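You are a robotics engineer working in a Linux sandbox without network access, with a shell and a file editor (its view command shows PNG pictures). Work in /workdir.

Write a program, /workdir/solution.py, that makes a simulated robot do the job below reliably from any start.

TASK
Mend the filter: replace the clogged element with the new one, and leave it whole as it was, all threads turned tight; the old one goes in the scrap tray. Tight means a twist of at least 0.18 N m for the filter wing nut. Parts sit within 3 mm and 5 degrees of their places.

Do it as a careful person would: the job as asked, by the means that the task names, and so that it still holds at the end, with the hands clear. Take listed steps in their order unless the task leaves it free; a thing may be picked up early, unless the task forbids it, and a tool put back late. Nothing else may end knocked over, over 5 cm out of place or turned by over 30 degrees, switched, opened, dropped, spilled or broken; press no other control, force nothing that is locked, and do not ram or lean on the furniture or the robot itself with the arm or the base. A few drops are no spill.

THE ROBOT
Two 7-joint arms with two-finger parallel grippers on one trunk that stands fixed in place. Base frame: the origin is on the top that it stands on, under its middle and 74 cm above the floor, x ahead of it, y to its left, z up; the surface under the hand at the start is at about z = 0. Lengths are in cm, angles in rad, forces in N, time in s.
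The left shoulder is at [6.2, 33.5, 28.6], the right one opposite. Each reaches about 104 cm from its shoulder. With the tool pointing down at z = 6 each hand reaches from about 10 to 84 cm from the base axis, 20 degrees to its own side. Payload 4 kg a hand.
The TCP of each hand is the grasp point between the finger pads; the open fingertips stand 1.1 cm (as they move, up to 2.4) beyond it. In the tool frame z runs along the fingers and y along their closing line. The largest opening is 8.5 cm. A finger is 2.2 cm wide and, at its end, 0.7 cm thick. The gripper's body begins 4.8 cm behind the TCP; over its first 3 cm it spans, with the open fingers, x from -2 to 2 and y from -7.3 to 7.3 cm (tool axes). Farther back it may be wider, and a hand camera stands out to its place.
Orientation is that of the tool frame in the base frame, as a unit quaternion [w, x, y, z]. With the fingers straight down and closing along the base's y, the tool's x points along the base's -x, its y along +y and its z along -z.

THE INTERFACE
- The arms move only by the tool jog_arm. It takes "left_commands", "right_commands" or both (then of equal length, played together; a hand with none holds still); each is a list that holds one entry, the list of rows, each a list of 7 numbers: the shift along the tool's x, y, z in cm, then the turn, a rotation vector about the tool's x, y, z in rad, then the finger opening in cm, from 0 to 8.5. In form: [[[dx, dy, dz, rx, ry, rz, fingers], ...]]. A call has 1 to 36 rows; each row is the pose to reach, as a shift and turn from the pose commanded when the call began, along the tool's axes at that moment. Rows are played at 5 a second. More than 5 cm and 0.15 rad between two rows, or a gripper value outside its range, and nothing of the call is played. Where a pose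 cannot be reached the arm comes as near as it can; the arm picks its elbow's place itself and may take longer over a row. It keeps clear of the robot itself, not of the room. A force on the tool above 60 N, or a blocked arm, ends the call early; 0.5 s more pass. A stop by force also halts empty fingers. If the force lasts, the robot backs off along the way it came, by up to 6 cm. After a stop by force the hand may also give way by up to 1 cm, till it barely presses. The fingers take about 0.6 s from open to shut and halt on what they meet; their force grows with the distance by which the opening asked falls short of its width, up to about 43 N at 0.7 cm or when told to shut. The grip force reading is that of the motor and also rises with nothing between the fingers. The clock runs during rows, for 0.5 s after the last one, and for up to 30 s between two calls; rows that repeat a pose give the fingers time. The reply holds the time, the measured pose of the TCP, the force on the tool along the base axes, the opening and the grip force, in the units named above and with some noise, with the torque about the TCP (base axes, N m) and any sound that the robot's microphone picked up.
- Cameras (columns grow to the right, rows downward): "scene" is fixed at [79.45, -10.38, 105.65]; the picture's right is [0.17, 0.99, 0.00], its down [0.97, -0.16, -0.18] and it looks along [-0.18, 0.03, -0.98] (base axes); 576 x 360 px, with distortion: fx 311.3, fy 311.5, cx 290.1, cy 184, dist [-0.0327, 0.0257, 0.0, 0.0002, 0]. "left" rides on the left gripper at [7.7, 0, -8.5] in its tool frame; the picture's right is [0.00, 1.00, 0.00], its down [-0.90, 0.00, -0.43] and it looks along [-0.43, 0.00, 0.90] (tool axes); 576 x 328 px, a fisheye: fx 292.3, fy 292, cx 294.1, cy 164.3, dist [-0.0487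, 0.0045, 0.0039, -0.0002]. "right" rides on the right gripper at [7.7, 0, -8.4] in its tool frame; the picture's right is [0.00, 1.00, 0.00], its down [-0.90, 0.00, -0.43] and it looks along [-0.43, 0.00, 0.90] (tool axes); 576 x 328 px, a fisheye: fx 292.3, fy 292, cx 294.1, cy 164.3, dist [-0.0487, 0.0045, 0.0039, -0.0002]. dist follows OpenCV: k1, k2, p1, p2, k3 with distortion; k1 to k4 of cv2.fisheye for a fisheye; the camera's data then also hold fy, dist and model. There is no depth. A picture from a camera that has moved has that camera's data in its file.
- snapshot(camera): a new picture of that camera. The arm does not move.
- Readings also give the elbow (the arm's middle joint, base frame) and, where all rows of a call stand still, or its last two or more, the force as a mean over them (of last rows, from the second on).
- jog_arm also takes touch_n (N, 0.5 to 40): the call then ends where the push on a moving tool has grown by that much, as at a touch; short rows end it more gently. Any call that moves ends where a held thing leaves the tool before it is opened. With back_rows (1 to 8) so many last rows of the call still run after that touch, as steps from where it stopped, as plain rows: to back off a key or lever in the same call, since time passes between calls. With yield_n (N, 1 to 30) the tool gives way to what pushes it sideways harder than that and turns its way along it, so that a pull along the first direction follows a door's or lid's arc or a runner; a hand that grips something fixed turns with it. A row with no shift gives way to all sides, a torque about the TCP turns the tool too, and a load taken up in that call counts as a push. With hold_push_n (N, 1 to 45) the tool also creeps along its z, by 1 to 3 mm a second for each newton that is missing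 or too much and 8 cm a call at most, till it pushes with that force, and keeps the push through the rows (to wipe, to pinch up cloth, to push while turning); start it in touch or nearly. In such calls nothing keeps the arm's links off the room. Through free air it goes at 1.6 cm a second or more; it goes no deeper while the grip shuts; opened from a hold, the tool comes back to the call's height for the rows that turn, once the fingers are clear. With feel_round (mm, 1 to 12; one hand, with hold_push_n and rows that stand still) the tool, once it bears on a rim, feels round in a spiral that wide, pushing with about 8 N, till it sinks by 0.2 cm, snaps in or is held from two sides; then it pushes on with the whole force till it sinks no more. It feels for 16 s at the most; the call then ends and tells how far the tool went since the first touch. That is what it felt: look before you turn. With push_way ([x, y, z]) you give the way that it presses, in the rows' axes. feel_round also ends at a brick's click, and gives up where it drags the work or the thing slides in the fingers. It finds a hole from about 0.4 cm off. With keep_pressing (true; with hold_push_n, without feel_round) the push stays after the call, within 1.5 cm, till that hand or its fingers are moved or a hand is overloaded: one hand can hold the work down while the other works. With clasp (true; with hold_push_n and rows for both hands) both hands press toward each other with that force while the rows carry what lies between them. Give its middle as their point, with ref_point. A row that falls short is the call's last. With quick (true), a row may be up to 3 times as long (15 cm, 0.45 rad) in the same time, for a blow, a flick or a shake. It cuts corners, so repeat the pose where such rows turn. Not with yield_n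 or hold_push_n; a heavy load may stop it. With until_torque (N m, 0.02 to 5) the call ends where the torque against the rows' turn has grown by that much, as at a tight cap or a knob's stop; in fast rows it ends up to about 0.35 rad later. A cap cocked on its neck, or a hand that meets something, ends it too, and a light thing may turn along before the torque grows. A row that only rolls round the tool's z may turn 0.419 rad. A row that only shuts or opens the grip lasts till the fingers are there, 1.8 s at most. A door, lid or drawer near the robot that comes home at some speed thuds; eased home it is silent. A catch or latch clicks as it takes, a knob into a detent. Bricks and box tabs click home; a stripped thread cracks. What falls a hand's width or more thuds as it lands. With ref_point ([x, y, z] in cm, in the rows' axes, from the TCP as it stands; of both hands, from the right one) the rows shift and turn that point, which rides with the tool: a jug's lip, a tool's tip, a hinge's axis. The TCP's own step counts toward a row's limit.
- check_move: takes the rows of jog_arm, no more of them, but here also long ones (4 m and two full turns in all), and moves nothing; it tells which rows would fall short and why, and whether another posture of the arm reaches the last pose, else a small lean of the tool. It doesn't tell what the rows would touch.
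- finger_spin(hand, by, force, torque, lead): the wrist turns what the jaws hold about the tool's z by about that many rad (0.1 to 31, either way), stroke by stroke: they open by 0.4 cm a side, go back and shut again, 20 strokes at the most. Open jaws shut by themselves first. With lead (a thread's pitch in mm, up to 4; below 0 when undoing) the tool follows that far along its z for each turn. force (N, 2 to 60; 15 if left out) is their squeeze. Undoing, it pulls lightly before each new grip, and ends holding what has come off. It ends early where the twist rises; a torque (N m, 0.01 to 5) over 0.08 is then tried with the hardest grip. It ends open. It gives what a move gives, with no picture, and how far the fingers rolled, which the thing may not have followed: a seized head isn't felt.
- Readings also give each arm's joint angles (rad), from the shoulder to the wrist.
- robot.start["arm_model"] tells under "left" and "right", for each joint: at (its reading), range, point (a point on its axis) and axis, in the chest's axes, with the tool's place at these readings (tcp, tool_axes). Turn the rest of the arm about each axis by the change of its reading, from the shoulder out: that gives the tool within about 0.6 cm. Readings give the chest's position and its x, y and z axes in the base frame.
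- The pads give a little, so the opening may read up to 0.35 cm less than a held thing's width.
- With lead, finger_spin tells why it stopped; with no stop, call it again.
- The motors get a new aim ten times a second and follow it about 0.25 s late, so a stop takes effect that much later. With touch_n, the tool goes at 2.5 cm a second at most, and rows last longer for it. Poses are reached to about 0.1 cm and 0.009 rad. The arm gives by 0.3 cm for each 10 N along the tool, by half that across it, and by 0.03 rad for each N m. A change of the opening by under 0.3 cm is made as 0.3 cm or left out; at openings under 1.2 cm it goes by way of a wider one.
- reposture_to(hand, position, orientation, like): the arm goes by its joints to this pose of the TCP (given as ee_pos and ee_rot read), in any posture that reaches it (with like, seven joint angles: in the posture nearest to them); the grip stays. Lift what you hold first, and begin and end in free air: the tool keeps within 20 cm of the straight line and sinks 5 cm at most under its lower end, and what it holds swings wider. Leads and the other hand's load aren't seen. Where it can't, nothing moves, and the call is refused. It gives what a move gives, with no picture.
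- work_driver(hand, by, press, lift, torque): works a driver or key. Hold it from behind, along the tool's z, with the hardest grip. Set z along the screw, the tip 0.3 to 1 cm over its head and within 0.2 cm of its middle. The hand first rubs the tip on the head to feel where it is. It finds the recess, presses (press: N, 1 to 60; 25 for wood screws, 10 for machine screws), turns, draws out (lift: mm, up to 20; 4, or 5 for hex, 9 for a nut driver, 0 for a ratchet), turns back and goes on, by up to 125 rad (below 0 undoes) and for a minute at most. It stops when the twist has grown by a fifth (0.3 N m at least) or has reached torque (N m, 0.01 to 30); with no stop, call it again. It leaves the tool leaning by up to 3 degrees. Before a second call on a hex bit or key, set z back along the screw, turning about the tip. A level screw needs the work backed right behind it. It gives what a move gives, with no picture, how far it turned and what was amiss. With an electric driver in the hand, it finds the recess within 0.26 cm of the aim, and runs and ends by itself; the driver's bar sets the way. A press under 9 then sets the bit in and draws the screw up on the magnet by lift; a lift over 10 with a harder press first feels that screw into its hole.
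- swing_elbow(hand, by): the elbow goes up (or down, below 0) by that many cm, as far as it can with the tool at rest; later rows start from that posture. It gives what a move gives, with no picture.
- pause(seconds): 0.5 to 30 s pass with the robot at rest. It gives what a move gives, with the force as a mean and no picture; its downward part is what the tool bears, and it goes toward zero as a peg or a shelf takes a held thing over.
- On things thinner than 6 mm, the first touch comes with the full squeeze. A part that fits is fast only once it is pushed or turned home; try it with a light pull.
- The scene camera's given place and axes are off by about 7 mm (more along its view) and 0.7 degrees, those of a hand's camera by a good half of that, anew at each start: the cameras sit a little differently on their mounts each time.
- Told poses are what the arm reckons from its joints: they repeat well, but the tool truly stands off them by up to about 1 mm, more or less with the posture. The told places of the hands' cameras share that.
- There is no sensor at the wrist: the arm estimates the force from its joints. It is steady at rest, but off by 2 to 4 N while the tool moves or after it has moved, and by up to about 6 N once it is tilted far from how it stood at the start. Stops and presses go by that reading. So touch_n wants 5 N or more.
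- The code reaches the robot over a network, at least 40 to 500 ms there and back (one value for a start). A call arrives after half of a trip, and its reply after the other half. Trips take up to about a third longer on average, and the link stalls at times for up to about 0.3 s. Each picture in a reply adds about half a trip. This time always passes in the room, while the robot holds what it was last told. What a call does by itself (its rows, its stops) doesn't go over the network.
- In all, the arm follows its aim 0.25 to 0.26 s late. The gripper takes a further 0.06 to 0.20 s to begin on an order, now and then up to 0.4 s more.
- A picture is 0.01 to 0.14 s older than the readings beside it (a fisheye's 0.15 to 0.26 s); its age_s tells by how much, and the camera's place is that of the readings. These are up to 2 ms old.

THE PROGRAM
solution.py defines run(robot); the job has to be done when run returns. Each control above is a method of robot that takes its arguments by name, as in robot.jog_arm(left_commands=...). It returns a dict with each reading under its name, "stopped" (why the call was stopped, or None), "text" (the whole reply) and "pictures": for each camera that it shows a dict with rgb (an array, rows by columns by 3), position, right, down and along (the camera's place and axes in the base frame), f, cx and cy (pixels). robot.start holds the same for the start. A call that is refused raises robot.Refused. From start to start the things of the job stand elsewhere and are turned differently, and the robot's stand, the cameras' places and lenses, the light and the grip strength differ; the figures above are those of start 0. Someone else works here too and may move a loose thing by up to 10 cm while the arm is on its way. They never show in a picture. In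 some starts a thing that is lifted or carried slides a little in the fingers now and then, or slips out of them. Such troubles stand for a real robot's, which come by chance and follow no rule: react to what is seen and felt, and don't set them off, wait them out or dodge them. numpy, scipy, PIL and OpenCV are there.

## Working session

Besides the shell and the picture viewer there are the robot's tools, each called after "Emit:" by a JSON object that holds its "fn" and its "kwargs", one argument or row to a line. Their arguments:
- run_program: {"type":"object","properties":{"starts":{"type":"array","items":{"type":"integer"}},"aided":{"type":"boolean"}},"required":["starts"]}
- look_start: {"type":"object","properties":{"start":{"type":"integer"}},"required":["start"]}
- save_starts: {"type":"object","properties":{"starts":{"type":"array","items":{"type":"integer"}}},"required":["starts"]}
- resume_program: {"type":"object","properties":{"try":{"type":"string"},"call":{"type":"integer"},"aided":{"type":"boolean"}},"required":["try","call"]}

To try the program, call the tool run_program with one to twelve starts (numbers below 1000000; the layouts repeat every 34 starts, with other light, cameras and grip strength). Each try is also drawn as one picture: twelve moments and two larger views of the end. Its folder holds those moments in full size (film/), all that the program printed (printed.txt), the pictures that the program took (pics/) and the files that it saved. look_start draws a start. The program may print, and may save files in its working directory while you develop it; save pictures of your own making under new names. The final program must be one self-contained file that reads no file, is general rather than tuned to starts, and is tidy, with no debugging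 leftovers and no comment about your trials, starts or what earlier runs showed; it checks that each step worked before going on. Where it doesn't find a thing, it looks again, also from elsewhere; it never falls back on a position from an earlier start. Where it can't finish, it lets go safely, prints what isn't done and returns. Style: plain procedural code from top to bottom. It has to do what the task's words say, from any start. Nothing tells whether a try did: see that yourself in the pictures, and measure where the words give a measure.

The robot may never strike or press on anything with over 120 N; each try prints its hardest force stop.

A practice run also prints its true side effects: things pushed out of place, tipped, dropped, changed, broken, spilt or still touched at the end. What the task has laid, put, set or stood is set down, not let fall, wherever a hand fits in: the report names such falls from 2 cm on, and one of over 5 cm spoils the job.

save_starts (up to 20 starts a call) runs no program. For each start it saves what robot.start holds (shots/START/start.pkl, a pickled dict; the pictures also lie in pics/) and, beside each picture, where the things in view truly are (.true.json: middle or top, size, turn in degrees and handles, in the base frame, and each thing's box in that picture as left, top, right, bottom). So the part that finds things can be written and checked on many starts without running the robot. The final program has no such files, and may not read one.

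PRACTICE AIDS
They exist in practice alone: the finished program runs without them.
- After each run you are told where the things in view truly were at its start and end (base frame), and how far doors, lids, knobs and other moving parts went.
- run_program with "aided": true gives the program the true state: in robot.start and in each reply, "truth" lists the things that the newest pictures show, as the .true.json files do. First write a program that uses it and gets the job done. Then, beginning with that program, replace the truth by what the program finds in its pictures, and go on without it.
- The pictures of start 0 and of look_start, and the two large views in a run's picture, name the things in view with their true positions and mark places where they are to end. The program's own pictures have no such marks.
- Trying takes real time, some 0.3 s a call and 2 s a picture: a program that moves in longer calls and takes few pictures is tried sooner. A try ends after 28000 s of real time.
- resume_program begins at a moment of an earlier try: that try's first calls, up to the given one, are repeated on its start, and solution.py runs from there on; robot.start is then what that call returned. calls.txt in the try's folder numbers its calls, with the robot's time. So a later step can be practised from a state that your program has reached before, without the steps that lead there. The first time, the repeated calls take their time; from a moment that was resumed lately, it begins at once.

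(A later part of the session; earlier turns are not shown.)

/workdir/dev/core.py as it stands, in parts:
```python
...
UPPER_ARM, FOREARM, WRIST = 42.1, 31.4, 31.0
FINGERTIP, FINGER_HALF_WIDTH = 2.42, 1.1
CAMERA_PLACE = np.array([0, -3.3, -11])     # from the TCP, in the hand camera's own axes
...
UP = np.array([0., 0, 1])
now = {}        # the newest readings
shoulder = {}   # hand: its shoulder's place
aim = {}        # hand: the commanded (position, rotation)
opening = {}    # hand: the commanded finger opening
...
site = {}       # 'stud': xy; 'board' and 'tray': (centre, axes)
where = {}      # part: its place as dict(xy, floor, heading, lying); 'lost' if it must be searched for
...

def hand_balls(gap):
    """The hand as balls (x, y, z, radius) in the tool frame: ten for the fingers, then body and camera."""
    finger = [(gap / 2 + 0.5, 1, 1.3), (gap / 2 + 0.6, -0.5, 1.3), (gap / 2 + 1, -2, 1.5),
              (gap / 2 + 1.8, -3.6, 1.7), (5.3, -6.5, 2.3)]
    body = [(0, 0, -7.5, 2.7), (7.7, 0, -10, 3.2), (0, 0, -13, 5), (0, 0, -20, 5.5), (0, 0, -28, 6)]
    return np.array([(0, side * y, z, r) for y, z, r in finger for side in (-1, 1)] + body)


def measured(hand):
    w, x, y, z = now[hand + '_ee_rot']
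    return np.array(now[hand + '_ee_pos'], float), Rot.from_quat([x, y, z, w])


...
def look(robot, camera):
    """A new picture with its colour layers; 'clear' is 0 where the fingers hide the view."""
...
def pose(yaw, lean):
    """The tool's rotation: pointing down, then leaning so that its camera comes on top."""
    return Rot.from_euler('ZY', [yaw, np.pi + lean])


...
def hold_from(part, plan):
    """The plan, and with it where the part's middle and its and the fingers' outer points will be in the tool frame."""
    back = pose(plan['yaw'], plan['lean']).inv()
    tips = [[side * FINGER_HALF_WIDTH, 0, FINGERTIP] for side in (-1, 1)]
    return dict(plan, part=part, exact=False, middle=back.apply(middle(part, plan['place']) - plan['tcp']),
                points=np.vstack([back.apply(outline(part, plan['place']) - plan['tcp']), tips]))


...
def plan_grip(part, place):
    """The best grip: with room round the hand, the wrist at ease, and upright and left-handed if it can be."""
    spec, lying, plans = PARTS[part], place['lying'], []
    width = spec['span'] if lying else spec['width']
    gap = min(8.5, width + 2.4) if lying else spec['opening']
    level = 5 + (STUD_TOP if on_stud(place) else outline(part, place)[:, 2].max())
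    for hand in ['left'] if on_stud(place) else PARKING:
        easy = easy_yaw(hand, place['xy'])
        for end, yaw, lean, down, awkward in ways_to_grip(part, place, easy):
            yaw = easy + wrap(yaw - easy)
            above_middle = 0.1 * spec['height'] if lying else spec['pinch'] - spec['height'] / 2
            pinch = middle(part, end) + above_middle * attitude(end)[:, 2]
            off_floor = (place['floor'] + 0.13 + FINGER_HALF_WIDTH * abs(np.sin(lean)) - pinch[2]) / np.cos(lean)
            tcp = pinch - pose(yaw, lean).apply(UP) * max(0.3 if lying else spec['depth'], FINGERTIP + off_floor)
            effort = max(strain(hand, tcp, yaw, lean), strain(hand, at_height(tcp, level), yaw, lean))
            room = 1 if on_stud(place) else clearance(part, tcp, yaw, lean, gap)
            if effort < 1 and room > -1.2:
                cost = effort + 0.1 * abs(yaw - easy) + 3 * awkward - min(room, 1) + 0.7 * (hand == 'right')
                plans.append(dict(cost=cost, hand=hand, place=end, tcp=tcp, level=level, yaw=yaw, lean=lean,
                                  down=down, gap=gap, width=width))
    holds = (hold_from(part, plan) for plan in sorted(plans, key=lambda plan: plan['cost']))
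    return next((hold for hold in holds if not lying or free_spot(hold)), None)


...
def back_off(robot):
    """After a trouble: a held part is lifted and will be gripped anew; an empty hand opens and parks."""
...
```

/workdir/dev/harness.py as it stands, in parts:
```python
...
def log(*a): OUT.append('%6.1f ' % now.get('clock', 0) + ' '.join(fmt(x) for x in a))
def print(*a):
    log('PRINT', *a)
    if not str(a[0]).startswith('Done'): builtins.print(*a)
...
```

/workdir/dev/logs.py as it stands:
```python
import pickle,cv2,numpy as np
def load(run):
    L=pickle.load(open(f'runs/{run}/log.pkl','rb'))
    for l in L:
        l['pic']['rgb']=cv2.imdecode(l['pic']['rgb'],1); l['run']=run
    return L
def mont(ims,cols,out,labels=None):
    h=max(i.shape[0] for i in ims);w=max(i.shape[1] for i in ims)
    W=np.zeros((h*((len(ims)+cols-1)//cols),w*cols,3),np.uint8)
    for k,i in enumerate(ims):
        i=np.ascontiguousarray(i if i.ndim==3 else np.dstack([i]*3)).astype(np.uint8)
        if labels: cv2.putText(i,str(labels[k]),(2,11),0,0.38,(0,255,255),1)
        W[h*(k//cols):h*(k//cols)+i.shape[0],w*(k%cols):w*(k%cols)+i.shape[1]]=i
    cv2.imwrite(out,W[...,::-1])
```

```bash
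cd /workdir; tac runs/020_start17/out.txt | sed '/FELL/q' | tac | grep -vE "free_spot" | head -60 | cut -c1-270
```

```text
 908.4 FELL old element (50.50 -13.10 4.10) 90 rel (-8.02 10.03)
 908.4 PRINT Trouble: the old element slipped out of the fingers.
 913.8 fingers (right 7.80) -> 7.85
 929.1   pic 54 left scrap/find_tray/look_down (29.41 10.68 26.08) q (0.59 -0.11 -0.14 2.17 -0.04 0.78 0.07)
 934.8   pic 55 left scrap/take_exactly/take/search/look_down (45.79 -8.07 26.06) q (0.72 0.46 -0.12 1.46 0.07 0.93 -0.04)
 934.8 spot (pic old element (45.83 -8.06) 16) -> {xy=(50.43 -13.60) floor=1.50 lying=True heading=6.02 score=0.42 edges=0.38} TRUE (50.50 -13.10 4.10) 1.27 90
 934.8 plan_grip (old element {xy=(50.43 -13.60) floor=1.50 lying=True heading=6.02 score=0.42 edges=0.38}) -> {cost=0.76 hand=left tcp=(49.63 -13.38 4.39) level=11.86 yaw=2.88 lean=0.80 down=-0.75 gap=7.60 width=5.20 part=old element exact=False} TRUE (50.50 -13.10 4.1
 941.2   pic 56 left scrap/take_exactly/take/locate/close_look (49.63 -13.35 12.72) q (1.56 0.85 0.78 1.81 0.39 0.08 -1.27)
 941.2 spot (pic old element (50.43 -13.60) 4.68) -> {xy=(50.54 -13.48) floor=1.50 lying=True heading=6.02 score=0.49 edges=0.41} TRUE (50.50 -13.10 4.10) 1.27 90
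 941.2 plan_grip (old element {xy=(50.54 -13.48) floor=1.50 lying=True heading=6.02 score=0.49 edges=0.41}) -> {cost=0.84 hand=left tcp=(49.74 -13.26 4.39) level=11.86 yaw=2.88 lean=0.80 down=-0.75 gap=7.60 width=5.20 part=old element exact=False} TRUE (50.50 -13.10 4.1
 950.3 descend (left (49.74 -13.26 4.39)) -> -0.01
 952.5 fingers (left 0) -> 5.41
 954.7 grip (old element {xy=(50.54 -13.48) floor=1.50 lying=True heading=6.02 score=0.49 edges=0.41}) -> True TRUE (50.60 -13.30 6.60) 1.31 90
 954.7   pic 57 scene scrap/take_exactly/set_aside/refresh (49.75 -13.25 6.88) q (1.56 0.99 0.80 1.83 0.32 -0.04 -1.30)
 954.7 spot (pic canister (63.88 -11.23) 13) -> {xy=(63.79 -11.26) floor=1.50 lying=False heading=0.00 score=0.67 edges=0.49} TRUE (64.00 -11.40 6.50) -1.59 0
 954.7 spot (pic new element (38.83 21.77) 13) -> {xy=(38.45 21.63) floor=1.50 lying=False heading=0.00 score=0.56 edges=0.39} TRUE (38.60 21.70 4.60) 2.41 0
 969.7   !! jog_arm left (stopped in row 13 (left hand): the force on the tool changed by as much as was asked; the commanded pose now lies on the row's line, as far along as t) (36.69 -1.40 5.56) F (0.10 2.10 2.20) q (0.50 0.89 0.17 1.73 -0.95 1.12 -0.51)
 973.3 descend (left (36.69 -1.41 5.49) 1) -> 0.07
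 974.8 fingers (left 7.60) -> 7.62
 978.1 plan_grip (old element {xy=(36.57 -1.55) floor=1.50 lying=False heading=10.27}) -> {cost=-0.55 hand=left tcp=(36.57 -1.55 7.80) level=12.80 yaw=2.28 lean=0 down=0 gap=7.80 width=5.25 part=old element exact=False} TRUE (36.60 -1.50 4.60) 2.41 0
 984.8   pic 58 left scrap/take_exactly/take/locate/close_look (36.55 -1.53 12.74) q (0.85 0.56 0.01 1.72 -0.01 0.87 0.02)
 984.8 spot (pic old element (36.57 -1.55) 4.68) -> {xy=(36.93 -3.21) floor=1.50 lying=True heading=4.98 score=0.35 edges=0.20} TRUE (36.60 -1.50 4.60) 2.41 0
 984.8 plan_grip (old element {xy=(36.93 -3.21) floor=1.50 lying=True heading=4.98 score=0.35 edges=0.20}) -> {cost=0.47 hand=right tcp=(37.12 -3.92 4.46) level=11.86 yaw=1.83 lean=-0.40 down=1.15 gap=7.60 width=5.20 part=old element exact=False} TRUE (36.60 -1.50 4.60)
1007.4   pic 59 right scrap/take_exactly/take/locate/close_look (37.08 -3.90 12.76) q (0.90 0.50 0.21 1.85 -0.14 0.81 -1.92)
1007.4 spot (pic old element (36.93 -3.21) 4.68) -> {xy=(36.54 -1.55) floor=1.50 lying=False heading=0.00 score=0.32 edges=0.63} TRUE (36.60 -1.50 4.60) 2.41 0
1007.4 face_centre (pic old element (36.54 -1.55) 1.50) -> (36.49 -1.46 7.70) TRUE (36.60 -1.50 4.60) 2.41 0
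1007.4 plan_grip (old element {xy=(36.93 -3.21) floor=1.50 lying=True heading=4.98 score=0.35 edges=0.20}) -> {cost=0.47 hand=right tcp=(37.12 -3.92 4.46) level=11.86 yaw=1.83 lean=-0.40 down=1.15 gap=7.60 width=5.20 part=old element exact=False} TRUE (36.60 -1.50 4.60)
1021.9 descend (right (37.12 -3.92 4.46)) -> 0.04
1024.2 fingers (right 0) -> 4.83
1026.3 grip (old element {xy=(36.93 -3.21) floor=1.50 lying=True heading=4.98 score=0.35 edges=0.20}) -> True TRUE (36.30 -1.30 7.10) 2.32 0
1026.3   pic 60 scene scrap/take_exactly/set_aside/refresh (44.05 45.97 35.08) q (0.12 0.23 0.59 1.49 -0.13 1.46 0.15)
1026.3 spot (pic canister (63.88 -11.23) 13) -> {xy=(63.84 -11.28) floor=1.50 lying=False heading=0.00 score=0.67 edges=0.49} TRUE (64.00 -11.40 6.50) -1.59 0
1026.3 spot (pic new element (38.83 21.77) 13) -> {xy=(38.46 21.55) floor=1.50 lying=False heading=0.00 score=0.58 edges=0.42} TRUE (38.60 21.70 4.60) 2.41 0
1051.0 descend (right (71.78 -21.83 5.40) 1) -> 1.55
1051.0 PRINT Trouble: something is in the way of the old element.
1054.5   pic 61 scene scrap/take_exactly/set_aside/refresh (44.05 45.97 35.08) q (0.12 0.23 0.59 1.49 -0.13 1.46 0.15)
1054.5 spot (pic canister (63.88 -11.23) 13) -> {xy=(63.95 -11.23) floor=1.50 lying=False heading=0.00 score=0.67 edges=0.49} TRUE (64.00 -11.40 6.50) -1.59 0
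1054.5 spot (pic new element (38.83 21.77) 13) -> {xy=(38.46 21.55) floor=1.50 lying=False heading=0.00 score=0.58 edges=0.42} TRUE (38.60 21.70 4.60) 2.41 0
1070.2 descend (right (60.57 -21.74 5.40) 1) -> 1.56
1070.2 PRINT Trouble: something is in the way of the old element.
1070.2 PRINT Not done: put the old element in the tray
1070.2 PRINT Not done: fit the new element
1070.2 PRINT Not done: refit the spring
1070.2 PRINT Not done: refit the canister
1070.2 PRINT Not done: start the wing nut on its thread
1070.2 PRINT Not done: tighten the wing nut
1070.2   pic 62 scene set_aside/refresh (44.05 45.98 35.09) q (0.12 0.23 0.59 1.49 -0.13 1.46 0.15)
1070.2 spot (pic canister (63.88 -11.23) 13) -> {xy=(63.78 -11.23) floor=1.50 lying=False heading=0.00 score=0.67 edges=0.49} TRUE (64.00 -11.40 6.50) -1.59 0
1070.2 spot (pic new element (38.83 21.77) 13) -> {xy=(38.46 21.55) floor=1.50 lying=False heading=0.00 score=0.58 edges=0.43} TRUE (38.60 21.70 4.60) 2.41 0
1089.9 descend (right (73.97 -14.07 5.40) 1) -> 1.58
1089.9 PRINT Trouble: something is in the way of the old element.
1106.4   !! jog_arm right (stopped in row 14 (right hand): the force on the tool changed by as much as was asked; the commanded pose now lies on the row's line, as far along as ) (37.15 -3.80 4.44) F (-0.40 0.10 1.50) q (0.42 0.67 -0.07 2.06 -0.85 0.47 -1.01)
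1110.0 descend (right (37.12 -3.92 4.46) 1) -> -0.02
1111.7 fingers (right 7.60) -> 7.62
1126.5 END {stud=(52.00 -0.34) board=((50.00 -2.34) ((-0.70 0.71) (-0.71 -0.70))) tray=((29.50 10.66) ((-0.70 0.71) (-0.71 -0.70)))} {scene=(1.35 -0.27 0.11 0.00 0.00 0.00) left=(0.21 -0.05 -0.52 0.00 -0.00 -0.00) right=(0.42 0.05 0.37 -0.01 0.00 0.00)}1116.5 fingers (r
```

```bash
cd /workdir; cat > dev/mkresume.py <<'E'
"""usage: mkresume.py RUN PIC 'code' ; code runs with robot, state as at that picture; STEP(i) continues the job"""
import sys,pickle,numpy as np
run,k,code=sys.argv[1],int(sys.argv[2]),sys.argv[3]
L=pickle.load(open(f'runs/{run}/log.pkl','rb'))
calls=[l.split() for l in open(f'runs/{run}/calls.txt') if l[0].isdigit()]
n=[i for i,c in enumerate(calls) if c[-1]=='snapshot'][k]
while calls[n][-1]=='snapshot': n-=1
mount={c:np.zeros(6) for c in ('scene','left','right')}
for l in L: mount[l['cam']]=l['pic']['fix']
np.set_printoptions(precision=5,suppress=True,threshold=100000,legacy='1.25')
src=open('dev/core.py').read()+open('dev/harness.py').read()
src+=f'''
array=np.array
def core_run(robot):
    now.update(robot.start); site.update({L[k]['site']!r}); where.update({L[k]['where']!r}); mount.update({mount!r})
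    for hand,s in (('left',1),('right',-1)):
        shoulder[hand]=np.array([6.2,33.5*s,28.6]); aim[hand]=measured(hand); opening[hand]=min(8.5,now[hand+'_finger_gap'])
    if 'clutter' not in site and 'note_clutter' in globals():
        back_off(robot); note_clutter(look(robot,'scene'))
'''+''.join('    '+l+'\n' for l in code.split('\n'))
open('solution.py','w').write(src); print('try',run,'call',calls[n][0],L[k]['tag'])
E
python3 - <<'E'
import sys; sys.path.insert(0,'dev')
from logs import *
L=load('020_start16'); M=load('020_start12')
ims=[cv2.resize(l['pic']['rgb'][60:260,190:400],None,fx=2,fy=2,interpolation=cv2.INTER_CUBIC) for l in (L[22],L[24],L[26],L[30],M[42],M[43])]
mont(ims,3,'/tmp/m.png')
E
```

```text
(no output)
```

View /tmp/m.png

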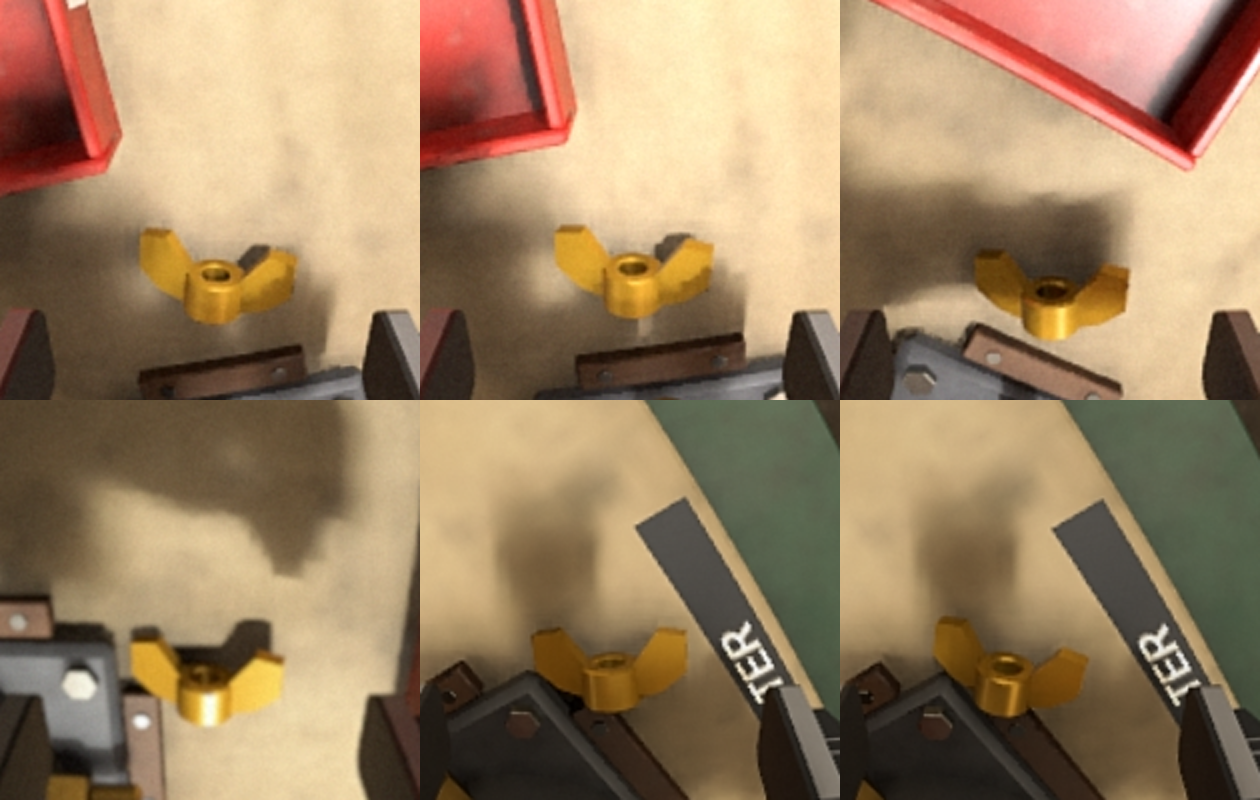

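```bash
cd /workdir; python3 - <<'E'
s=open('dev/core.py').read()
def rep(a,b):
    global s
    assert s.count(a)==1,(s.count(a),a)
    s=s.replace(a,b)
rep("""            off_floor = (place['floor'] + 0.13 + FINGER_HALF_WIDTH * abs(np.sin(lean)) - pinch[2]) / np.cos(lean)
            tcp = pinch - pose(yaw, lean).apply(UP) * max(0.3 if lying else spec['depth'], FINGERTIP + off_floor)
""","""            off_floor = (place['floor'] + 0.1 + FINGER_HALF_WIDTH * abs(np.sin(lean)) - pinch[2]) / np.cos(lean)
            depth = max(0.3 if lying else spec['depth'], fingertip(width) + off_floor)
            tcp = pinch - depth * pose(yaw, lean).apply(UP)
""")
rep("""FINGERTIP, FINGER_HALF_WIDTH = 2.42, 1.1""","FINGER_HALF_WIDTH = 1.1")
rep("""def hand_balls(gap):""",'''def fingertip(gap):
    """How far beyond the TCP the fingers end."""
    return 2.42 - 1.3 * (gap / 8.5) ** 3


def hand_balls(gap):''')
rep("0, FINGERTIP] for side","0, fingertip(plan['width'])] for side")
rep("""    gap = min(8.5, width + 2.4) if lying else spec['opening']""","""    gap = min(8.5, width + 2) if lying else spec['opening']""")
open('dev/core.py','w').write(s)
E
python3 dev/mkresume.py 020_start16 22 "
part='wing nut'
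def ways_to_grip2(part, place, easy):
    if place['lying']: return [(place, place['heading']+np.pi, 0, 1.15, 0)]
    return core_ways(part, place, easy)
core_ways=ways_to_grip; globals()['ways_to_grip']=ways_to_grip2
take(robot,part); look(robot,'left'); set_aside(robot,part); locate(robot,part)"
```

```text
try 020_start16 call 158 set_aside/take/locate/close_look
```

Emit:
{"fn": "resume_program", "kwargs": {
  "try": "020_start16",
  "call": 158,
  "aided": true
}}

```text
start 16: the program ran to its end; ended at 353 s after 18 calls; force stops 0; side effects: of nut is still touched; filter job leaflet is still touched; picture: runs/021_start16/film.png
truly, at the start (base frame, cm): new element middle [67.1, -9.1, 4.6], turned -172.0 degrees; filter canister middle [56.5, 3.0, 10.5], turned 90.0 degrees; filter wing nut middle [56.5, 3.0, 16.6], turned 90.0 degrees; scrap tray top [48.5, 26.5, 1.9], turned 90.0 degrees; oil filter leaflet middle [19.9, -3.4, 13.3], turned 100.0 degrees; oil filter base middle [56.5, 3.0, 8.9], turned 90.0 degrees; oil filter parts board middle [53.5, 3.0, 1.1], turned 90.0 degrees; scrap tray middle [48.5, 26.5, 2.9], turned 90.0 degrees
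truly, at the end (base frame, cm): new element middle [44.2, -13.8, 4.6], turned 172.0 degrees; filter canister middle [56.5, 3.0, 10.5], turned 90.0 degrees; filter wing nut middle [59.5, -14.2, 4.7], turned 111.0 degrees; scrap tray top [48.5, 26.5, 1.9], turned 90.0 degrees; oil filter base middle [56.5, 3.0, 8.9], turned 90.0 degrees; oil filter parts board middle [53.5, 3.0, 1.1], turned 90.0 degrees; oil filter leaflet middle [19.8, -3.5, 13.3], turned 100.0 degrees; scrap tray middle [48.5, 26.5, 2.9], turned 90.0 degrees
Traceback (most recent call last):
  File "solution.py", line 1143, in run
    try: core_run(Proxy(robot))
         ~~~~~~~~^^^^^^^^^^^^^^
  File "solution.py", line 1164, in core_run
    take(robot,part); look(robot,'left'); set_aside(robot,part); locate(robot,part)
                                          ~~~~~~~~~^^^^^^^^^^^^
  File "solution.py", line 847, in set_aside
    raise Trouble(f'something is in the way of the {part}')
<run_path>.Trouble: something is in the way of the wing nut
```

```bash
cd /workdir; cut -c1-330 runs/021_start16/out.txt | head -22; ls runs/021_start16/film
```

```text
 321.8 free_spot ({cost=-0.20 hand=left tcp=(57.08 14.87 3.81) level=8.20 yaw=4.49 lean=0 down=1.15 gap=6.60 width=4.60 part=wing nut exact=False}) -> ((59.16 -14.11) 3.71)
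 321.8 plan_grip (wing nut {xy=(57.03 14.64) floor=1.50 lying=True heading=1.35 score=0.52 edges=0.27}) -> {cost=-0.20 hand=left tcp=(57.08 14.87 3.81) level=8.20 yaw=4.49 lean=0 down=1.15 gap=6.60 width=4.60 part=wing nut exact=False}
 323.1   pic 0 left core_run/take/locate/close_look (57.15 14.84 8.81) q (0.41 0.76 0.12 1.46 -0.11 0.92 -1.60)
 323.1 spot (pic wing nut (57.03 14.64) 4.30) -> {xy=(57.15 14.38) floor=1.50 lying=True heading=1.18 score=0.70 edges=0.49} TRUE (57.20 14.50 2.40) 2.84 90
 323.1 free_spot ({cost=-0.28 hand=left tcp=(57.24 14.60 3.81) level=8.20 yaw=4.32 lean=0 down=1.15 gap=6.60 width=4.60 part=wing nut exact=False}) -> ((59.16 -14.11) 3.71)
 323.1 plan_grip (wing nut {xy=(57.15 14.38) floor=1.50 lying=True heading=1.18 score=0.70 edges=0.49}) -> {cost=-0.28 hand=left tcp=(57.24 14.60 3.81) level=8.20 yaw=4.32 lean=0 down=1.15 gap=6.60 width=4.60 part=wing nut exact=False} TRUE (57.20 14.50 2.40) 2.84 90
 330.9 descend (left (57.24 14.60 3.81)) -> 0.05
 332.9 fingers (left 0) -> 4.64
 334.8 grip (wing nut {xy=(57.15 14.38) floor=1.50 lying=True heading=1.18 score=0.70 edges=0.49}) -> True TRUE (57.30 14.40 4.80) 2.84 90
 334.8   pic 1 left core_run (57.27 14.56 6.39) q (0.39 0.81 0.08 1.46 -0.08 0.87 -1.46)
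 334.8   pic 2 scene core_run/set_aside/refresh (57.27 14.56 6.39) q (0.39 0.81 0.08 1.46 -0.08 0.87 -1.46)
 334.8 spot (pic new element (44.16 -13.79) 13) -> {xy=(44.29 -13.39) floor=1.50 lying=False heading=0.00 score=0.50 edges=0.39} TRUE (44.20 -13.80 4.60) 3.00 0
 334.8 free_spot ({cost=-0.28 hand=left tcp=(57.24 14.60 3.81) level=8.20 yaw=4.32 lean=0 down=1.15 gap=6.60 width=4.60 part=wing nut exact=False}) -> ((59.16 -14.11) 3.71)
 346.1   !! jog_arm left (the left upper arm leant on something, up to 15 N) (58.27 -14.90 5.49) F (-0.50 -1.70 3.20) q (1.26 1.46 0.44 0.65 0.71 1.35 -2.01)
 348.0   !! jog_arm left (the left upper arm leant on something, up to 15 N) (58.27 -14.89 5.47) F (-0.50 -1.70 3.20) q (1.26 1.46 0.44 0.65 0.71 1.35 -2.01)
 349.1   !! jog_arm left (the left upper arm leant on something, up to 15 N) (58.27 -14.89 5.46) F (-0.50 -1.70 3.10) q (1.26 1.46 0.44 0.65 0.71 1.35 -2.01)
 350.1   !! jog_arm left (the left upper arm leant on something, up to 15 N) (58.27 -14.89 5.45) F (-0.40 -1.80 3.20) q (1.26 1.46 0.44 0.65 0.71 1.35 -2.01)
 351.2   !! jog_arm left (the left upper arm leant on something, up to 15 N) (58.27 -14.88 5.44) F (-0.50 -1.70 3.10) q (1.26 1.46 0.44 0.65 0.71 1.35 -2.01)
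 352.3   !! jog_arm left (the left upper arm leant on something, up to 15 N) (58.28 -14.87 5.39) F (-0.50 -1.70 3.20) q (1.26 1.46 0.44 0.65 0.71 1.35 -2.01)
 353.4 descend (left (58.11 -14.77 3.70) 1) -> 1.69
 353.4 Traceback (most recent call last):
  File "solution.py", line 1143, in run
00_0s.png
01_19s.png
02_45s.png
03_68s.png
04_92s.png
05_113s.png
06_146s.png
07_176s.png
08_219s.png
09_257s.png
10_326s.png
11_353s.png
```

View /workdir/runs/021_start16/film.png

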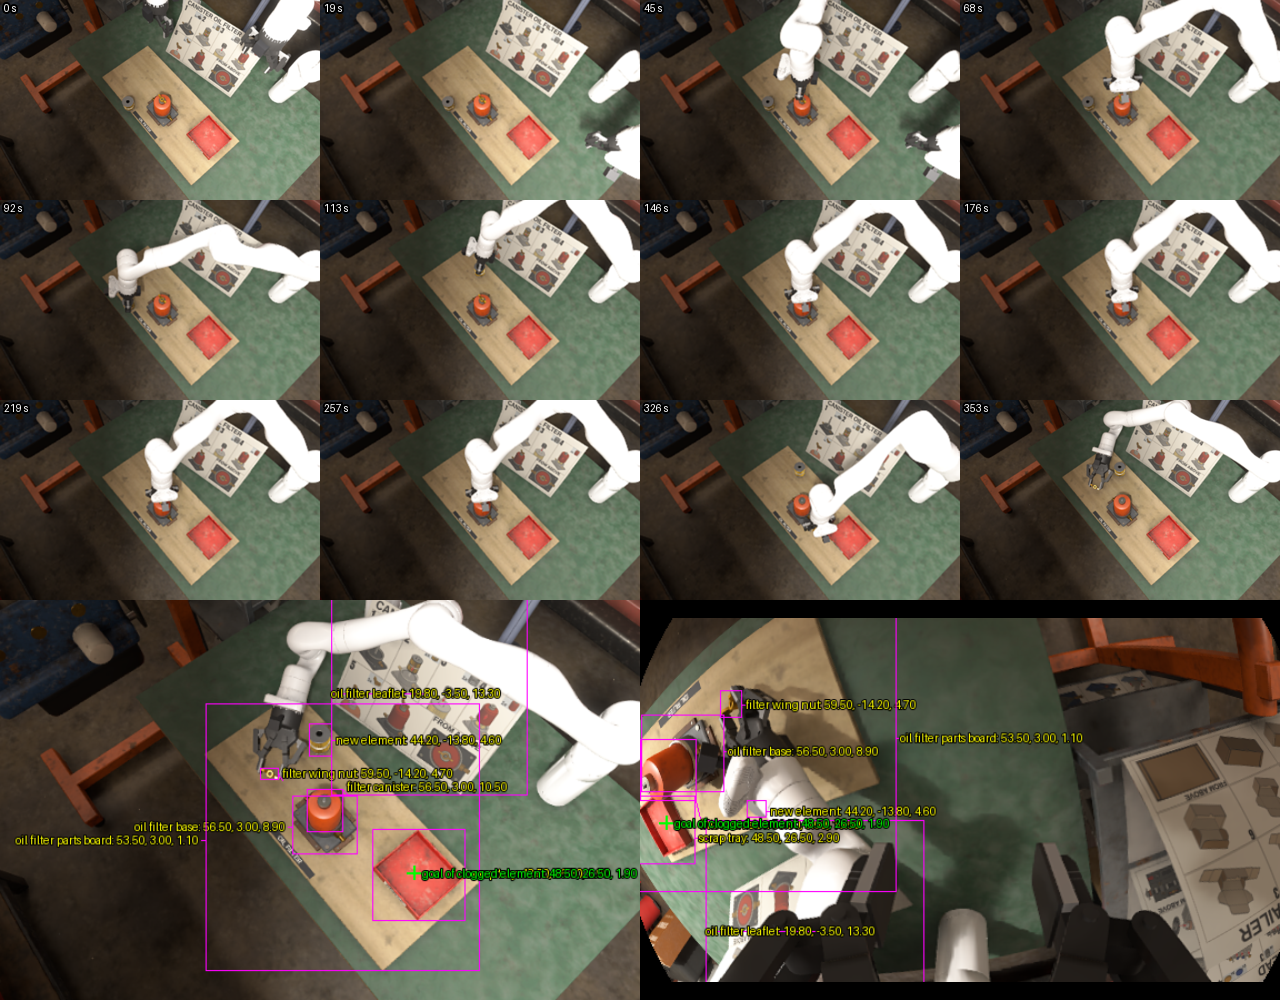

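```bash
cd /workdir && ls . dev runs | head -100 && wc -l dev/core.py && sed -n 1,330p dev/core.py
```

```text
.:
dev
pics
runs
shots
solution.py
start0

dev:
a.png
aided1.py
aided2.py
all.py
cam.py
core.py
core_half.py
core_v1.py
e1.py
e2.py
e3.py
e4.py
e5.py
e6.py
e7.py
e8.py
e9.py
faults.py
find.py
harness.py
lib0.py
logs.py
mkresume.py
mont.py
off.py
ring.py
sc0.png
sc1.png
sc2.png
slides.py
t_can.py
t_plan.py
t_room.py
t_slips.py
tab.py
tab.txt

runs:
002_start1
004_start1
005_start1
006_start1
007_start1
008_start1
009_start1
010_start1
011_start1
012_start1
013_start1
014_start1
015_start0
015_start12
016_start19
016_start2
016_start20
016_start22
016_start26
016_start27
016_start3
016_start30
016_start32
016_start4
016_start6
016_start8
017_start0
017_start32
018_start0
018_start32
019_start1
019_start10
019_start15
019_start19
019_start2
019_start20
019_start27
019_start3
019_start4
019_start5
019_start7
019_start8
020_start10
020_start11
020_start12
020_start13
020_start14
020_start16
020_start17
020_start18
020_start21
020_start23
020_start6
1094 dev/core.py
"""Replace the clogged element of the oil filter.

The wing nut, the canister and the spring come off and are set aside on the board, the old
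element goes into the scrap tray, and the filter is built up again round the new element.
The left hand works on the filter; the right one fetches what is too far for it.
Lengths are in cm, angles in rad, forces in N and twists in N m.
"""
import cv2
import numpy as np
from scipy.optimize import least_squares
from scipy.spatial.transform import Rotation as Rot


# ---------------------------------------------------------------- the things and the robot

def lathe(*profile):
    """Points on a solid of revolution, from its (radius, height) pairs."""
    return np.array([[r * np.cos(a), r * np.sin(a), z] for r, z in profile for a in np.arange(20) * np.pi / 10])


def element(pleats, caps):
    return [(caps, 1, lathe((2.68, 0), (2.68, 0.3))), (pleats, 2, lathe((2.55, 0.3), (2.55, 5.9))),
            (caps, 1, lathe((2.68, 5.9), (2.68, 6.2))), ('dark', 3, lathe((0.76, 6.3)))]


BOARD_SIZE, BOARD_TOP = np.array([68, 30]), 1.5
TRAY_SIZE, TRAY_FLOOR, TRAY_RIM = np.array([15, 14]), 1.9, 4.3
PLATE_SIZE, PLATE_TOP = np.array([15, 12]), 2.3
PORTS_SIZE, PORTS_TOP = np.array([14.5, 2]), 5
BOWL_RADIUS, BOWL_TOP = 4.5, 6.3
SEAT, CANISTER_TOP, STUD_TOP, FILTER_TOP = 5.5, 15.5, 16.2, 17.8
LEAFLET_TOP = 27
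LEAD = 0.125 / (2 * np.pi)      # the nut's travel for each rad
FLAT = 0.35                     # a flat of the nut's hub lies at this angle to its wings
TIGHT = 0.6                     # twist aimed for: well over the 0.18 asked, as the reading is noisy

WING = np.array([[x, y, z] for y in (-0.25, 0.25)
                 for x, z in [(0.8, 0.4), (1.5, 0.65), (2.3, 1.2), (2.3, 2.3), (1.6, 2.35), (0.8, 1.3)]])

# radius, side, height: size as it stands and height of its axis as it lies; seat: its foot on the filter.
# width, span: what the fingers meet as it stands and as it lies; pinch: where, above its foot;
# depth: how far beyond the TCP that is.  face: height and radii of the circles on its top.
# shape: convex pieces as (colour, tint, points); pieces of unlike tint show an edge between them.
PARTS = {
    'wing nut': dict(
        radius=2.3, side=0.85, height=2.3, seat=16.15, width=1.7, span=4.6, pinch=0.75, depth=1.8,
        opening=5.6, face=(1.3, (0.85, 0.43)),
        shape=[('brass', 1, lathe((0.85, 0), (0.85, 1.3))), ('brass', 2, lathe((0.85, 1.3))),
               ('brass', 3, lathe((0.43, 1.32))), ('brass', 1, WING), ('brass', 1, WING * [-1, 1, 1])]),
    'canister': dict(
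        radius=3.8, side=3.8, height=10, seat=SEAT, width=2.9, span=7.4, pinch=9.5, depth=1.6,
        opening=6, face=(10, (1.48, 0.44)),
        shape=[('dark', 2, lathe((3.5, 0))), ('orange', 1, lathe((3.8, 0), (3.8, 7.9), (3.4, 8.4))),
               ('steel', 2, lathe((1.48, 8.4), (1.48, 10))), ('steel', 3, lathe((0.44, 10.1)))]),
    'spring': dict(
        radius=1.25, side=1.25, height=1.8, seat=11.7, width=2.4, span=2.4, pinch=0.9, depth=1.65,
        opening=5, wire=0.3, shape=[('steel', 1 + i % 2, lathe((1.1, 0.15 + 0.5 * i))) for i in range(4)]),
    'old element': dict(
        radius=2.68, side=2.68, height=6.2, seat=SEAT, width=5.25, span=5.2, pinch=6, depth=0.3,
        opening=7.8, face=(6.2, (2.68, 0.8)), shape=element('dark', 'dark')),
    'new element': dict(
        radius=2.68, side=2.68, height=6.2, seat=SEAT, width=5.25, span=5.2, pinch=6, depth=0.3,
        opening=7.8, face=(6.2, (2.68, 0.76)), shape=element('brass', 'steel'))}
NUT = PARTS['wing nut']
TINTS = [(0, 0, 0), (255, 0, 0), (0, 255, 0), (0, 0, 255)]

UPPER_ARM, FOREARM, WRIST = 42.1, 31.4, 31.0
FINGER_HALF_WIDTH = 1.1
CAMERA_PLACE = np.array([0, -3.3, -11])     # from the TCP, in the hand camera's own axes
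PARKING = {'left': np.array([44., 46, 35]), 'right': np.array([44., -46, 35])}
UP = np.array([0., 0, 1])

now = {}        # the newest readings
shoulder = {}   # hand: its shoulder's place
aim = {}        # hand: the commanded (position, rotation)
opening = {}    # hand: the commanded finger opening
mount = {}      # camera: correction of its told pose (shift, rotation vector)
site = {}       # 'stud': xy; 'board' and 'tray': (centre, axes)
where = {}      # part: its place as dict(xy, floor, heading, lying); 'lost' if it must be searched for
blocked = []    # spots on the board where a part would not go down
held = {}       # the part in the fingers and how it is held; empty if there is none


class Trouble(Exception):
    """A step did not work."""


def wrap(angle, period=2 * np.pi):
    return (angle + period / 2) % period - period / 2


def ramp(value, low, high):
    return np.clip((value - low) / (high - low), 0, 1)


def distance(a, b):
    return np.linalg.norm(np.asarray(a)[..., :2] - np.asarray(b)[..., :2], axis=-1)


def at_height(xy, z):
    xy = np.asarray(xy, float)[..., :2]
    return np.concatenate([xy, np.broadcast_to(z, xy.shape[:-1])[..., None]], -1)


def inside(xy, centre, axes, size):
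    """How far inside a rectangle the points are."""
    return (size / 2 - np.abs((xy - centre) @ axes.T)).min(-1)


def on_stud(place):
    return distance(place['xy'], site['stud']) < 0.8 and place['floor'] >= SEAT


def stud_place(part):
    return dict(xy=site['stud'], floor=PARTS[part]['seat'], heading=0, lying=False)


def floor_at(xy):
    """The height of what a part would stand on at these points."""
    centre, axes = site['board']
    z = np.where(inside(xy, centre, axes, BOARD_SIZE) > 0, BOARD_TOP, 0)
    z = np.where(inside(xy, *site['tray'], TRAY_SIZE) > 0, TRAY_FLOOR, z)
    z = np.where(inside(xy, site['stud'], axes, PLATE_SIZE) > 0, PLATE_TOP, z)
    return np.where(distance(xy, site['stud']) < BOWL_RADIUS, SEAT, z)


def middle(part, place):
    return at_height(place['xy'], place['floor'] + (PARTS[part]['side'] if place['lying'] else PARTS[part]['height'] / 2))


def attitude(place):
    """A standing nut's wings point along its heading, and so does the top of a lying part."""
    quarter = np.pi / 2 * place['lying']
    return Rot.from_euler('ZYZ', [place['heading'], quarter, quarter]).as_matrix()


def pieces(part, place):
    turn, centre = attitude(place), middle(part, place)
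    return [(colour, tint, (points - [0, 0, PARTS[part]['height'] / 2]) @ turn.T + centre)
            for colour, tint, points in PARTS[part]['shape']]


def outline(part, place):
    return np.vstack([points for _, _, points in pieces(part, place)])


def fingertip(gap):
    """How far beyond the TCP the fingers end."""
    return 2.42 - 1.3 * (gap / 8.5) ** 3


def hand_balls(gap):
    """The hand as balls (x, y, z, radius) in the tool frame: ten for the fingers, then body and camera."""
    finger = [(gap / 2 + 0.5, 1, 1.3), (gap / 2 + 0.6, -0.5, 1.3), (gap / 2 + 1, -2, 1.5),
              (gap / 2 + 1.8, -3.6, 1.7), (5.3, -6.5, 2.3)]
    body = [(0, 0, -7.5, 2.7), (7.7, 0, -10, 3.2), (0, 0, -13, 5), (0, 0, -20, 5.5), (0, 0, -28, 6)]
    return np.array([(0, side * y, z, r) for y, z, r in finger for side in (-1, 1)] + body)


def measured(hand):
    w, x, y, z = now[hand + '_ee_rot']
    return np.array(now[hand + '_ee_pos'], float), Rot.from_quat([x, y, z, w])


# ---------------------------------------------------------------- pictures

def camera_frame(pic):
    axes = np.array([pic['right'], pic['down'], pic['along']], float).T
    return pic['position'] + axes @ pic['fix'][:3], axes @ Rot.from_rotvec(pic['fix'][3:]).as_matrix()


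def project(pic, points):
    eye, axes = camera_frame(pic)
    v, k = (points - eye) @ axes, pic['dist']
    r = np.hypot(v[..., 0], v[..., 1]) + 1e-9
    if pic['model'] == 'fisheye':
        t = np.minimum(np.arctan2(r, v[..., 2]), 1.5)
        bent = t * (1 + k[0] * t ** 2 + k[1] * t ** 4 + k[2] * t ** 6 + k[3] * t ** 8)
    else:
        t = np.minimum(r / np.maximum(v[..., 2], 1e-3), 2)
        bent = t * (1 + k[0] * t ** 2 + k[1] * t ** 4 + k[4] * t ** 6)
    return v[..., :2] * (bent / r)[..., None] * [pic['f'], pic['fy']] + [pic['cx'], pic['cy']]


def level_grid(centre, z, cells, size):
    """A square of points at height z, so many cells to each side of the centre."""
    steps = np.arange(-cells, cells + 1) * size
    return at_height(np.dstack(np.meshgrid(centre[0] + steps, centre[1] + steps, indexing='ij')), z)


def sample(pic, names, points):
    """The named layers of a picture at a grid of points."""
    pixels = project(pic, points).astype(np.float32)
    return np.dstack([cv2.remap(pic[name], pixels, None, cv2.INTER_LINEAR) for name in names])


def colour_layers(rgb):
    """How much each pixel looks like each material; ratios of channels don't mind shadows."""
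    red, green, blue = (cv2.GaussianBlur(rgb.astype(np.float32), (0, 0), 0.6) + 4).transpose(2, 0, 1)
    g, b = green / red, blue / red
    wood = (abs(g - 0.85) < 0.09) & (abs(b - 0.63) < 0.12) & (red > 90) & (red < 250)
    light = 200
    if wood.sum() > 500:
        g, b = g * 0.85 / np.median(g[wood]), b * 0.62 / np.median(b[wood])
        light = np.percentile(red[(abs(g - 0.85) < 0.15) & (b > 0.5)], 85)
    hue = (g - b) / np.maximum(1 - b, 0.05)
    table, warm = ramp(g, 1.02, 1.09), ramp(g, 0.8, 0.72)
    spots = cv2.morphologyEx(blue, cv2.MORPH_TOPHAT, np.ones((21, 21)))
    glint = ramp(spots, 25, 55) * ramp(red, 235, 250) * ramp(b, 0.7, 0.8)
    layers = dict(green=table, red=warm * ramp(hue, 0.24, 0.17),
                  orange=warm * ramp(hue, 0.14, 0.2) * ramp(hue, 0.45, 0.38),
                  steel=np.maximum(glint, ramp(b, 0.67, 0.77) * (1 - table) * ramp(red, 257, 250)),
                  brass=np.maximum(0.6 * glint, ramp(b, 0.52, 0.42) * ramp(hue, 0.33, 0.42)),
                  dark=ramp(np.maximum(red, green) / light, 0.45, 0.25), tone=np.sqrt(rgb.astype(float)))
    return {name: layer.astype(np.float32) for name, layer in layers.items()}


def blank_out(pic, points):
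    cv2.fillConvexPoly(pic['clear'], cv2.convexHull(np.int32(project(pic, points))), 0)


def look(robot, camera):
    """A new picture with its colour layers; 'clear' is 0 where the fingers hide the view."""
    now.update(robot.snapshot(camera=camera))
    pic = dict(now['pictures'][camera], fix=mount[camera])
    pic.update(colour_layers(pic['rgb']), clear=np.ones(pic['rgb'].shape[:2], np.float32))
    if camera != 'scene':
        tcp, turn = measured(camera)
        pic['position'] = tcp + CAMERA_PLACE @ [pic['right'], pic['down'], pic['along']]
        for *centre, radius in hand_balls(now[camera + '_finger_gap'])[:10]:
            blank_out(pic, tcp + turn.apply(centre + radius * lathe((1, 0), (0.7, 0.7), (0.7, -0.7))))
    return pic


def edge_field(image, noise):
    """Edge directions as vectors of twice their angle, evened out for contrast."""
    image = cv2.GaussianBlur(image, (0, 0), 1)
    dx, dy = (cv2.Sobel(image, cv2.CV_32F, *order, scale=1 / 8) for order in ((0, 1), (1, 0)))
    xx, yy, xy = (dx * dx).sum(2), (dy * dy).sum(2), (dx * dy).sum(2)
    return np.dstack([xx - yy, 2 * xy]) / (2 * cv2.GaussianBlur(xx + yy, (0, 0), 3) + noise)[..., None]


def face_centre(pic, part, xy, foot, slack):
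    """The exact centre of the circles on top of a standing part, or None if they are not near xy."""
    height, radii = PARTS[part]['face']
    size = 0.04
    half = int((max(radii) + 0.2) / size)
    grid = level_grid(xy, foot + height, half + int(slack / size) + 1, size)
    x, y, _ = level_grid((0, 0), 0, half, size).transpose(2, 0, 1)
    rings = sum(np.exp(-0.5 * ((np.hypot(x, y) - r) / size) ** 2) / np.sqrt(r) for r in radii)
    angle = 2 * np.arctan2(y, x)
    kernel = np.float32(np.dstack([rings * np.cos(angle), rings * np.sin(angle)]) / rings.sum())
    score = cv2.matchTemplate(edge_field(sample(pic, ['tone'], grid), 0.02), kernel, cv2.TM_CCORR)
    i, j = np.unravel_index(score.argmax(), score.shape)
    if score[i, j] < 0.28 or min(i, j) == 0 or max(i, j) == len(score) - 1:
        return None
    between = [(a - c) / (2 * (a - 2 * b + c) - 1e-9) for a, b, c in (score[i - 1:i + 2, j], score[i, j - 1:j + 2])]
    return grid[i + half, j + half] + size * np.array([*between, 0])


def match(pic, part, place, headings, slack, cells):
    """Shift and turn a sketch of the part, so many cells across, till its colours and edges fit best."""
    spec = PARTS[part]
    size = np.hypot(2 * spec['radius'], spec['height']) / cells
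    centre, eye = middle(part, place), camera_frame(pic)[0]
    names = sorted({colour for colour, _, _ in spec['shape']})
    half = int(cells * min(1.5, 0.6 * np.linalg.norm(centre - eye) / abs(eye[2] - centre[2]) + 0.15))
    grid = level_grid(centre, centre[2], half + slack, size)
    clear = sample(pic, ['clear'], grid)
    colours, edges = sample(pic, names, grid) * clear, edge_field(sample(pic, ['tone'], grid), 0.04) * clear
    fits = []
    for heading in headings:
        trial = dict(place, heading=heading)
        axis = attitude(trial)[:, 2]
        toward_eye = axis * np.sign((eye - centre) @ axis)
        paint, sketch = np.zeros((2, 2 * half + 1, 2 * half + 1, 3), np.uint8)
        for colour, tint, points in sorted(pieces(part, trial), key=lambda piece: piece[2].mean(0) @ toward_eye):
            flat = eye + (points - eye) * (centre[2] - eye[2]) / (points - eye)[:, 2:] - centre
            hull = cv2.convexHull(np.int32(np.round(16 * (flat[:, 1::-1] / size + half))))
            for image, ink in ((paint, TINTS[1 + names.index(colour)]), (sketch, TINTS[tint])):
                if 'wire' in spec:
                    cv2.polylines(image, [hull], True, ink, round(spec['wire'] / size), cv2.LINE_8, 4)
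                else:
                    cv2.fillConvexPoly(image, hull, ink, cv2.LINE_8, 4)
        paint = np.float32(paint[..., :len(names)] / 255)
        away = cv2.distanceTransform(np.uint8(paint.sum(2) == 0), cv2.DIST_L2, 3)
        around = np.float32((away > cells / 30) & (away < cells / 6))[..., None]
        contrast = (paint - 1.6 * around * paint.sum((0, 1)) / around.sum()) / paint.sum()
        lines = edge_field(np.float32(sketch), 1)
        by_edges = cv2.matchTemplate(edges, lines / (lines ** 2).sum(), cv2.TM_CCORR)
        score = (by_edges + cv2.matchTemplate(colours, contrast, cv2.TM_CCORR)) / 2
        i, j = np.unravel_index(score.argmax(), score.shape)
        fits.append(dict(trial, xy=grid[i + half, j + half, :2], score=score[i, j], edges=by_edges[i, j]))
    return max(fits, key=lambda fit: fit['score'])


def fit_part(pic, part, xy, floor, lying, slack=16):
    """The best place near xy for the part, standing or lying on a floor of that height."""
    turns = 16 if lying else 8 if part == 'wing nut' else 1
    place = match(pic, part, dict(xy=xy, floor=floor, lying=lying), np.arange(turns) * np.pi / 8, slack, 40)
    for step in (0.13, 0.04):
        place = match(pic, part, place, place['heading'] + step * np.array([0, -1, 1, -2, 2][:turns]), 6, 56)
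    return place


def without_decoys(pic, part):
    """The picture with the known things blanked out that share a colour with the part."""
    pic = dict(pic, clear=pic['clear'].copy())
    own = {colour for colour, _, _ in PARTS[part]['shape']}
    others = [piece for other in where if other != part for piece in pieces(other, where[other])]
    for side in (-1, 1):
        port = at_height(site['stud'] + side * 5.8 * site['board'][1][0], 4)
        others.append(('brass', 1, port + lathe((1.5, -1), (1.5, 1))))
    for colour, _, points in others:
        if colour in own:
            blank_out(pic, points)
    return pic


def blobs(pic, part, grid, allowed):
    """Where the part's colours stand out in the grid, the likeliest first."""
    names = sorted({colour for colour, _, _ in PARTS[part]['shape']})
    names = [name for name in names if name != 'dark'] or names
    seen = (sample(pic, names, grid) * sample(pic, ['clear'], grid)).sum(2)
    near, far = cv2.GaussianBlur(seen, (0, 0), 3.5), cv2.GaussianBlur(seen, (0, 0), 8)
    rise = np.where(allowed, (near - far) / (far + 0.15), 0)
    found = []
    while len(found) < 12 and rise.max() > 0.1:
        found.append(grid[np.unravel_index(rise.argmax(), rise.shape)][:2])
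        rise[distance(grid, found[-1]) < 1.2 * PARTS[part]['radius']] = 0
```

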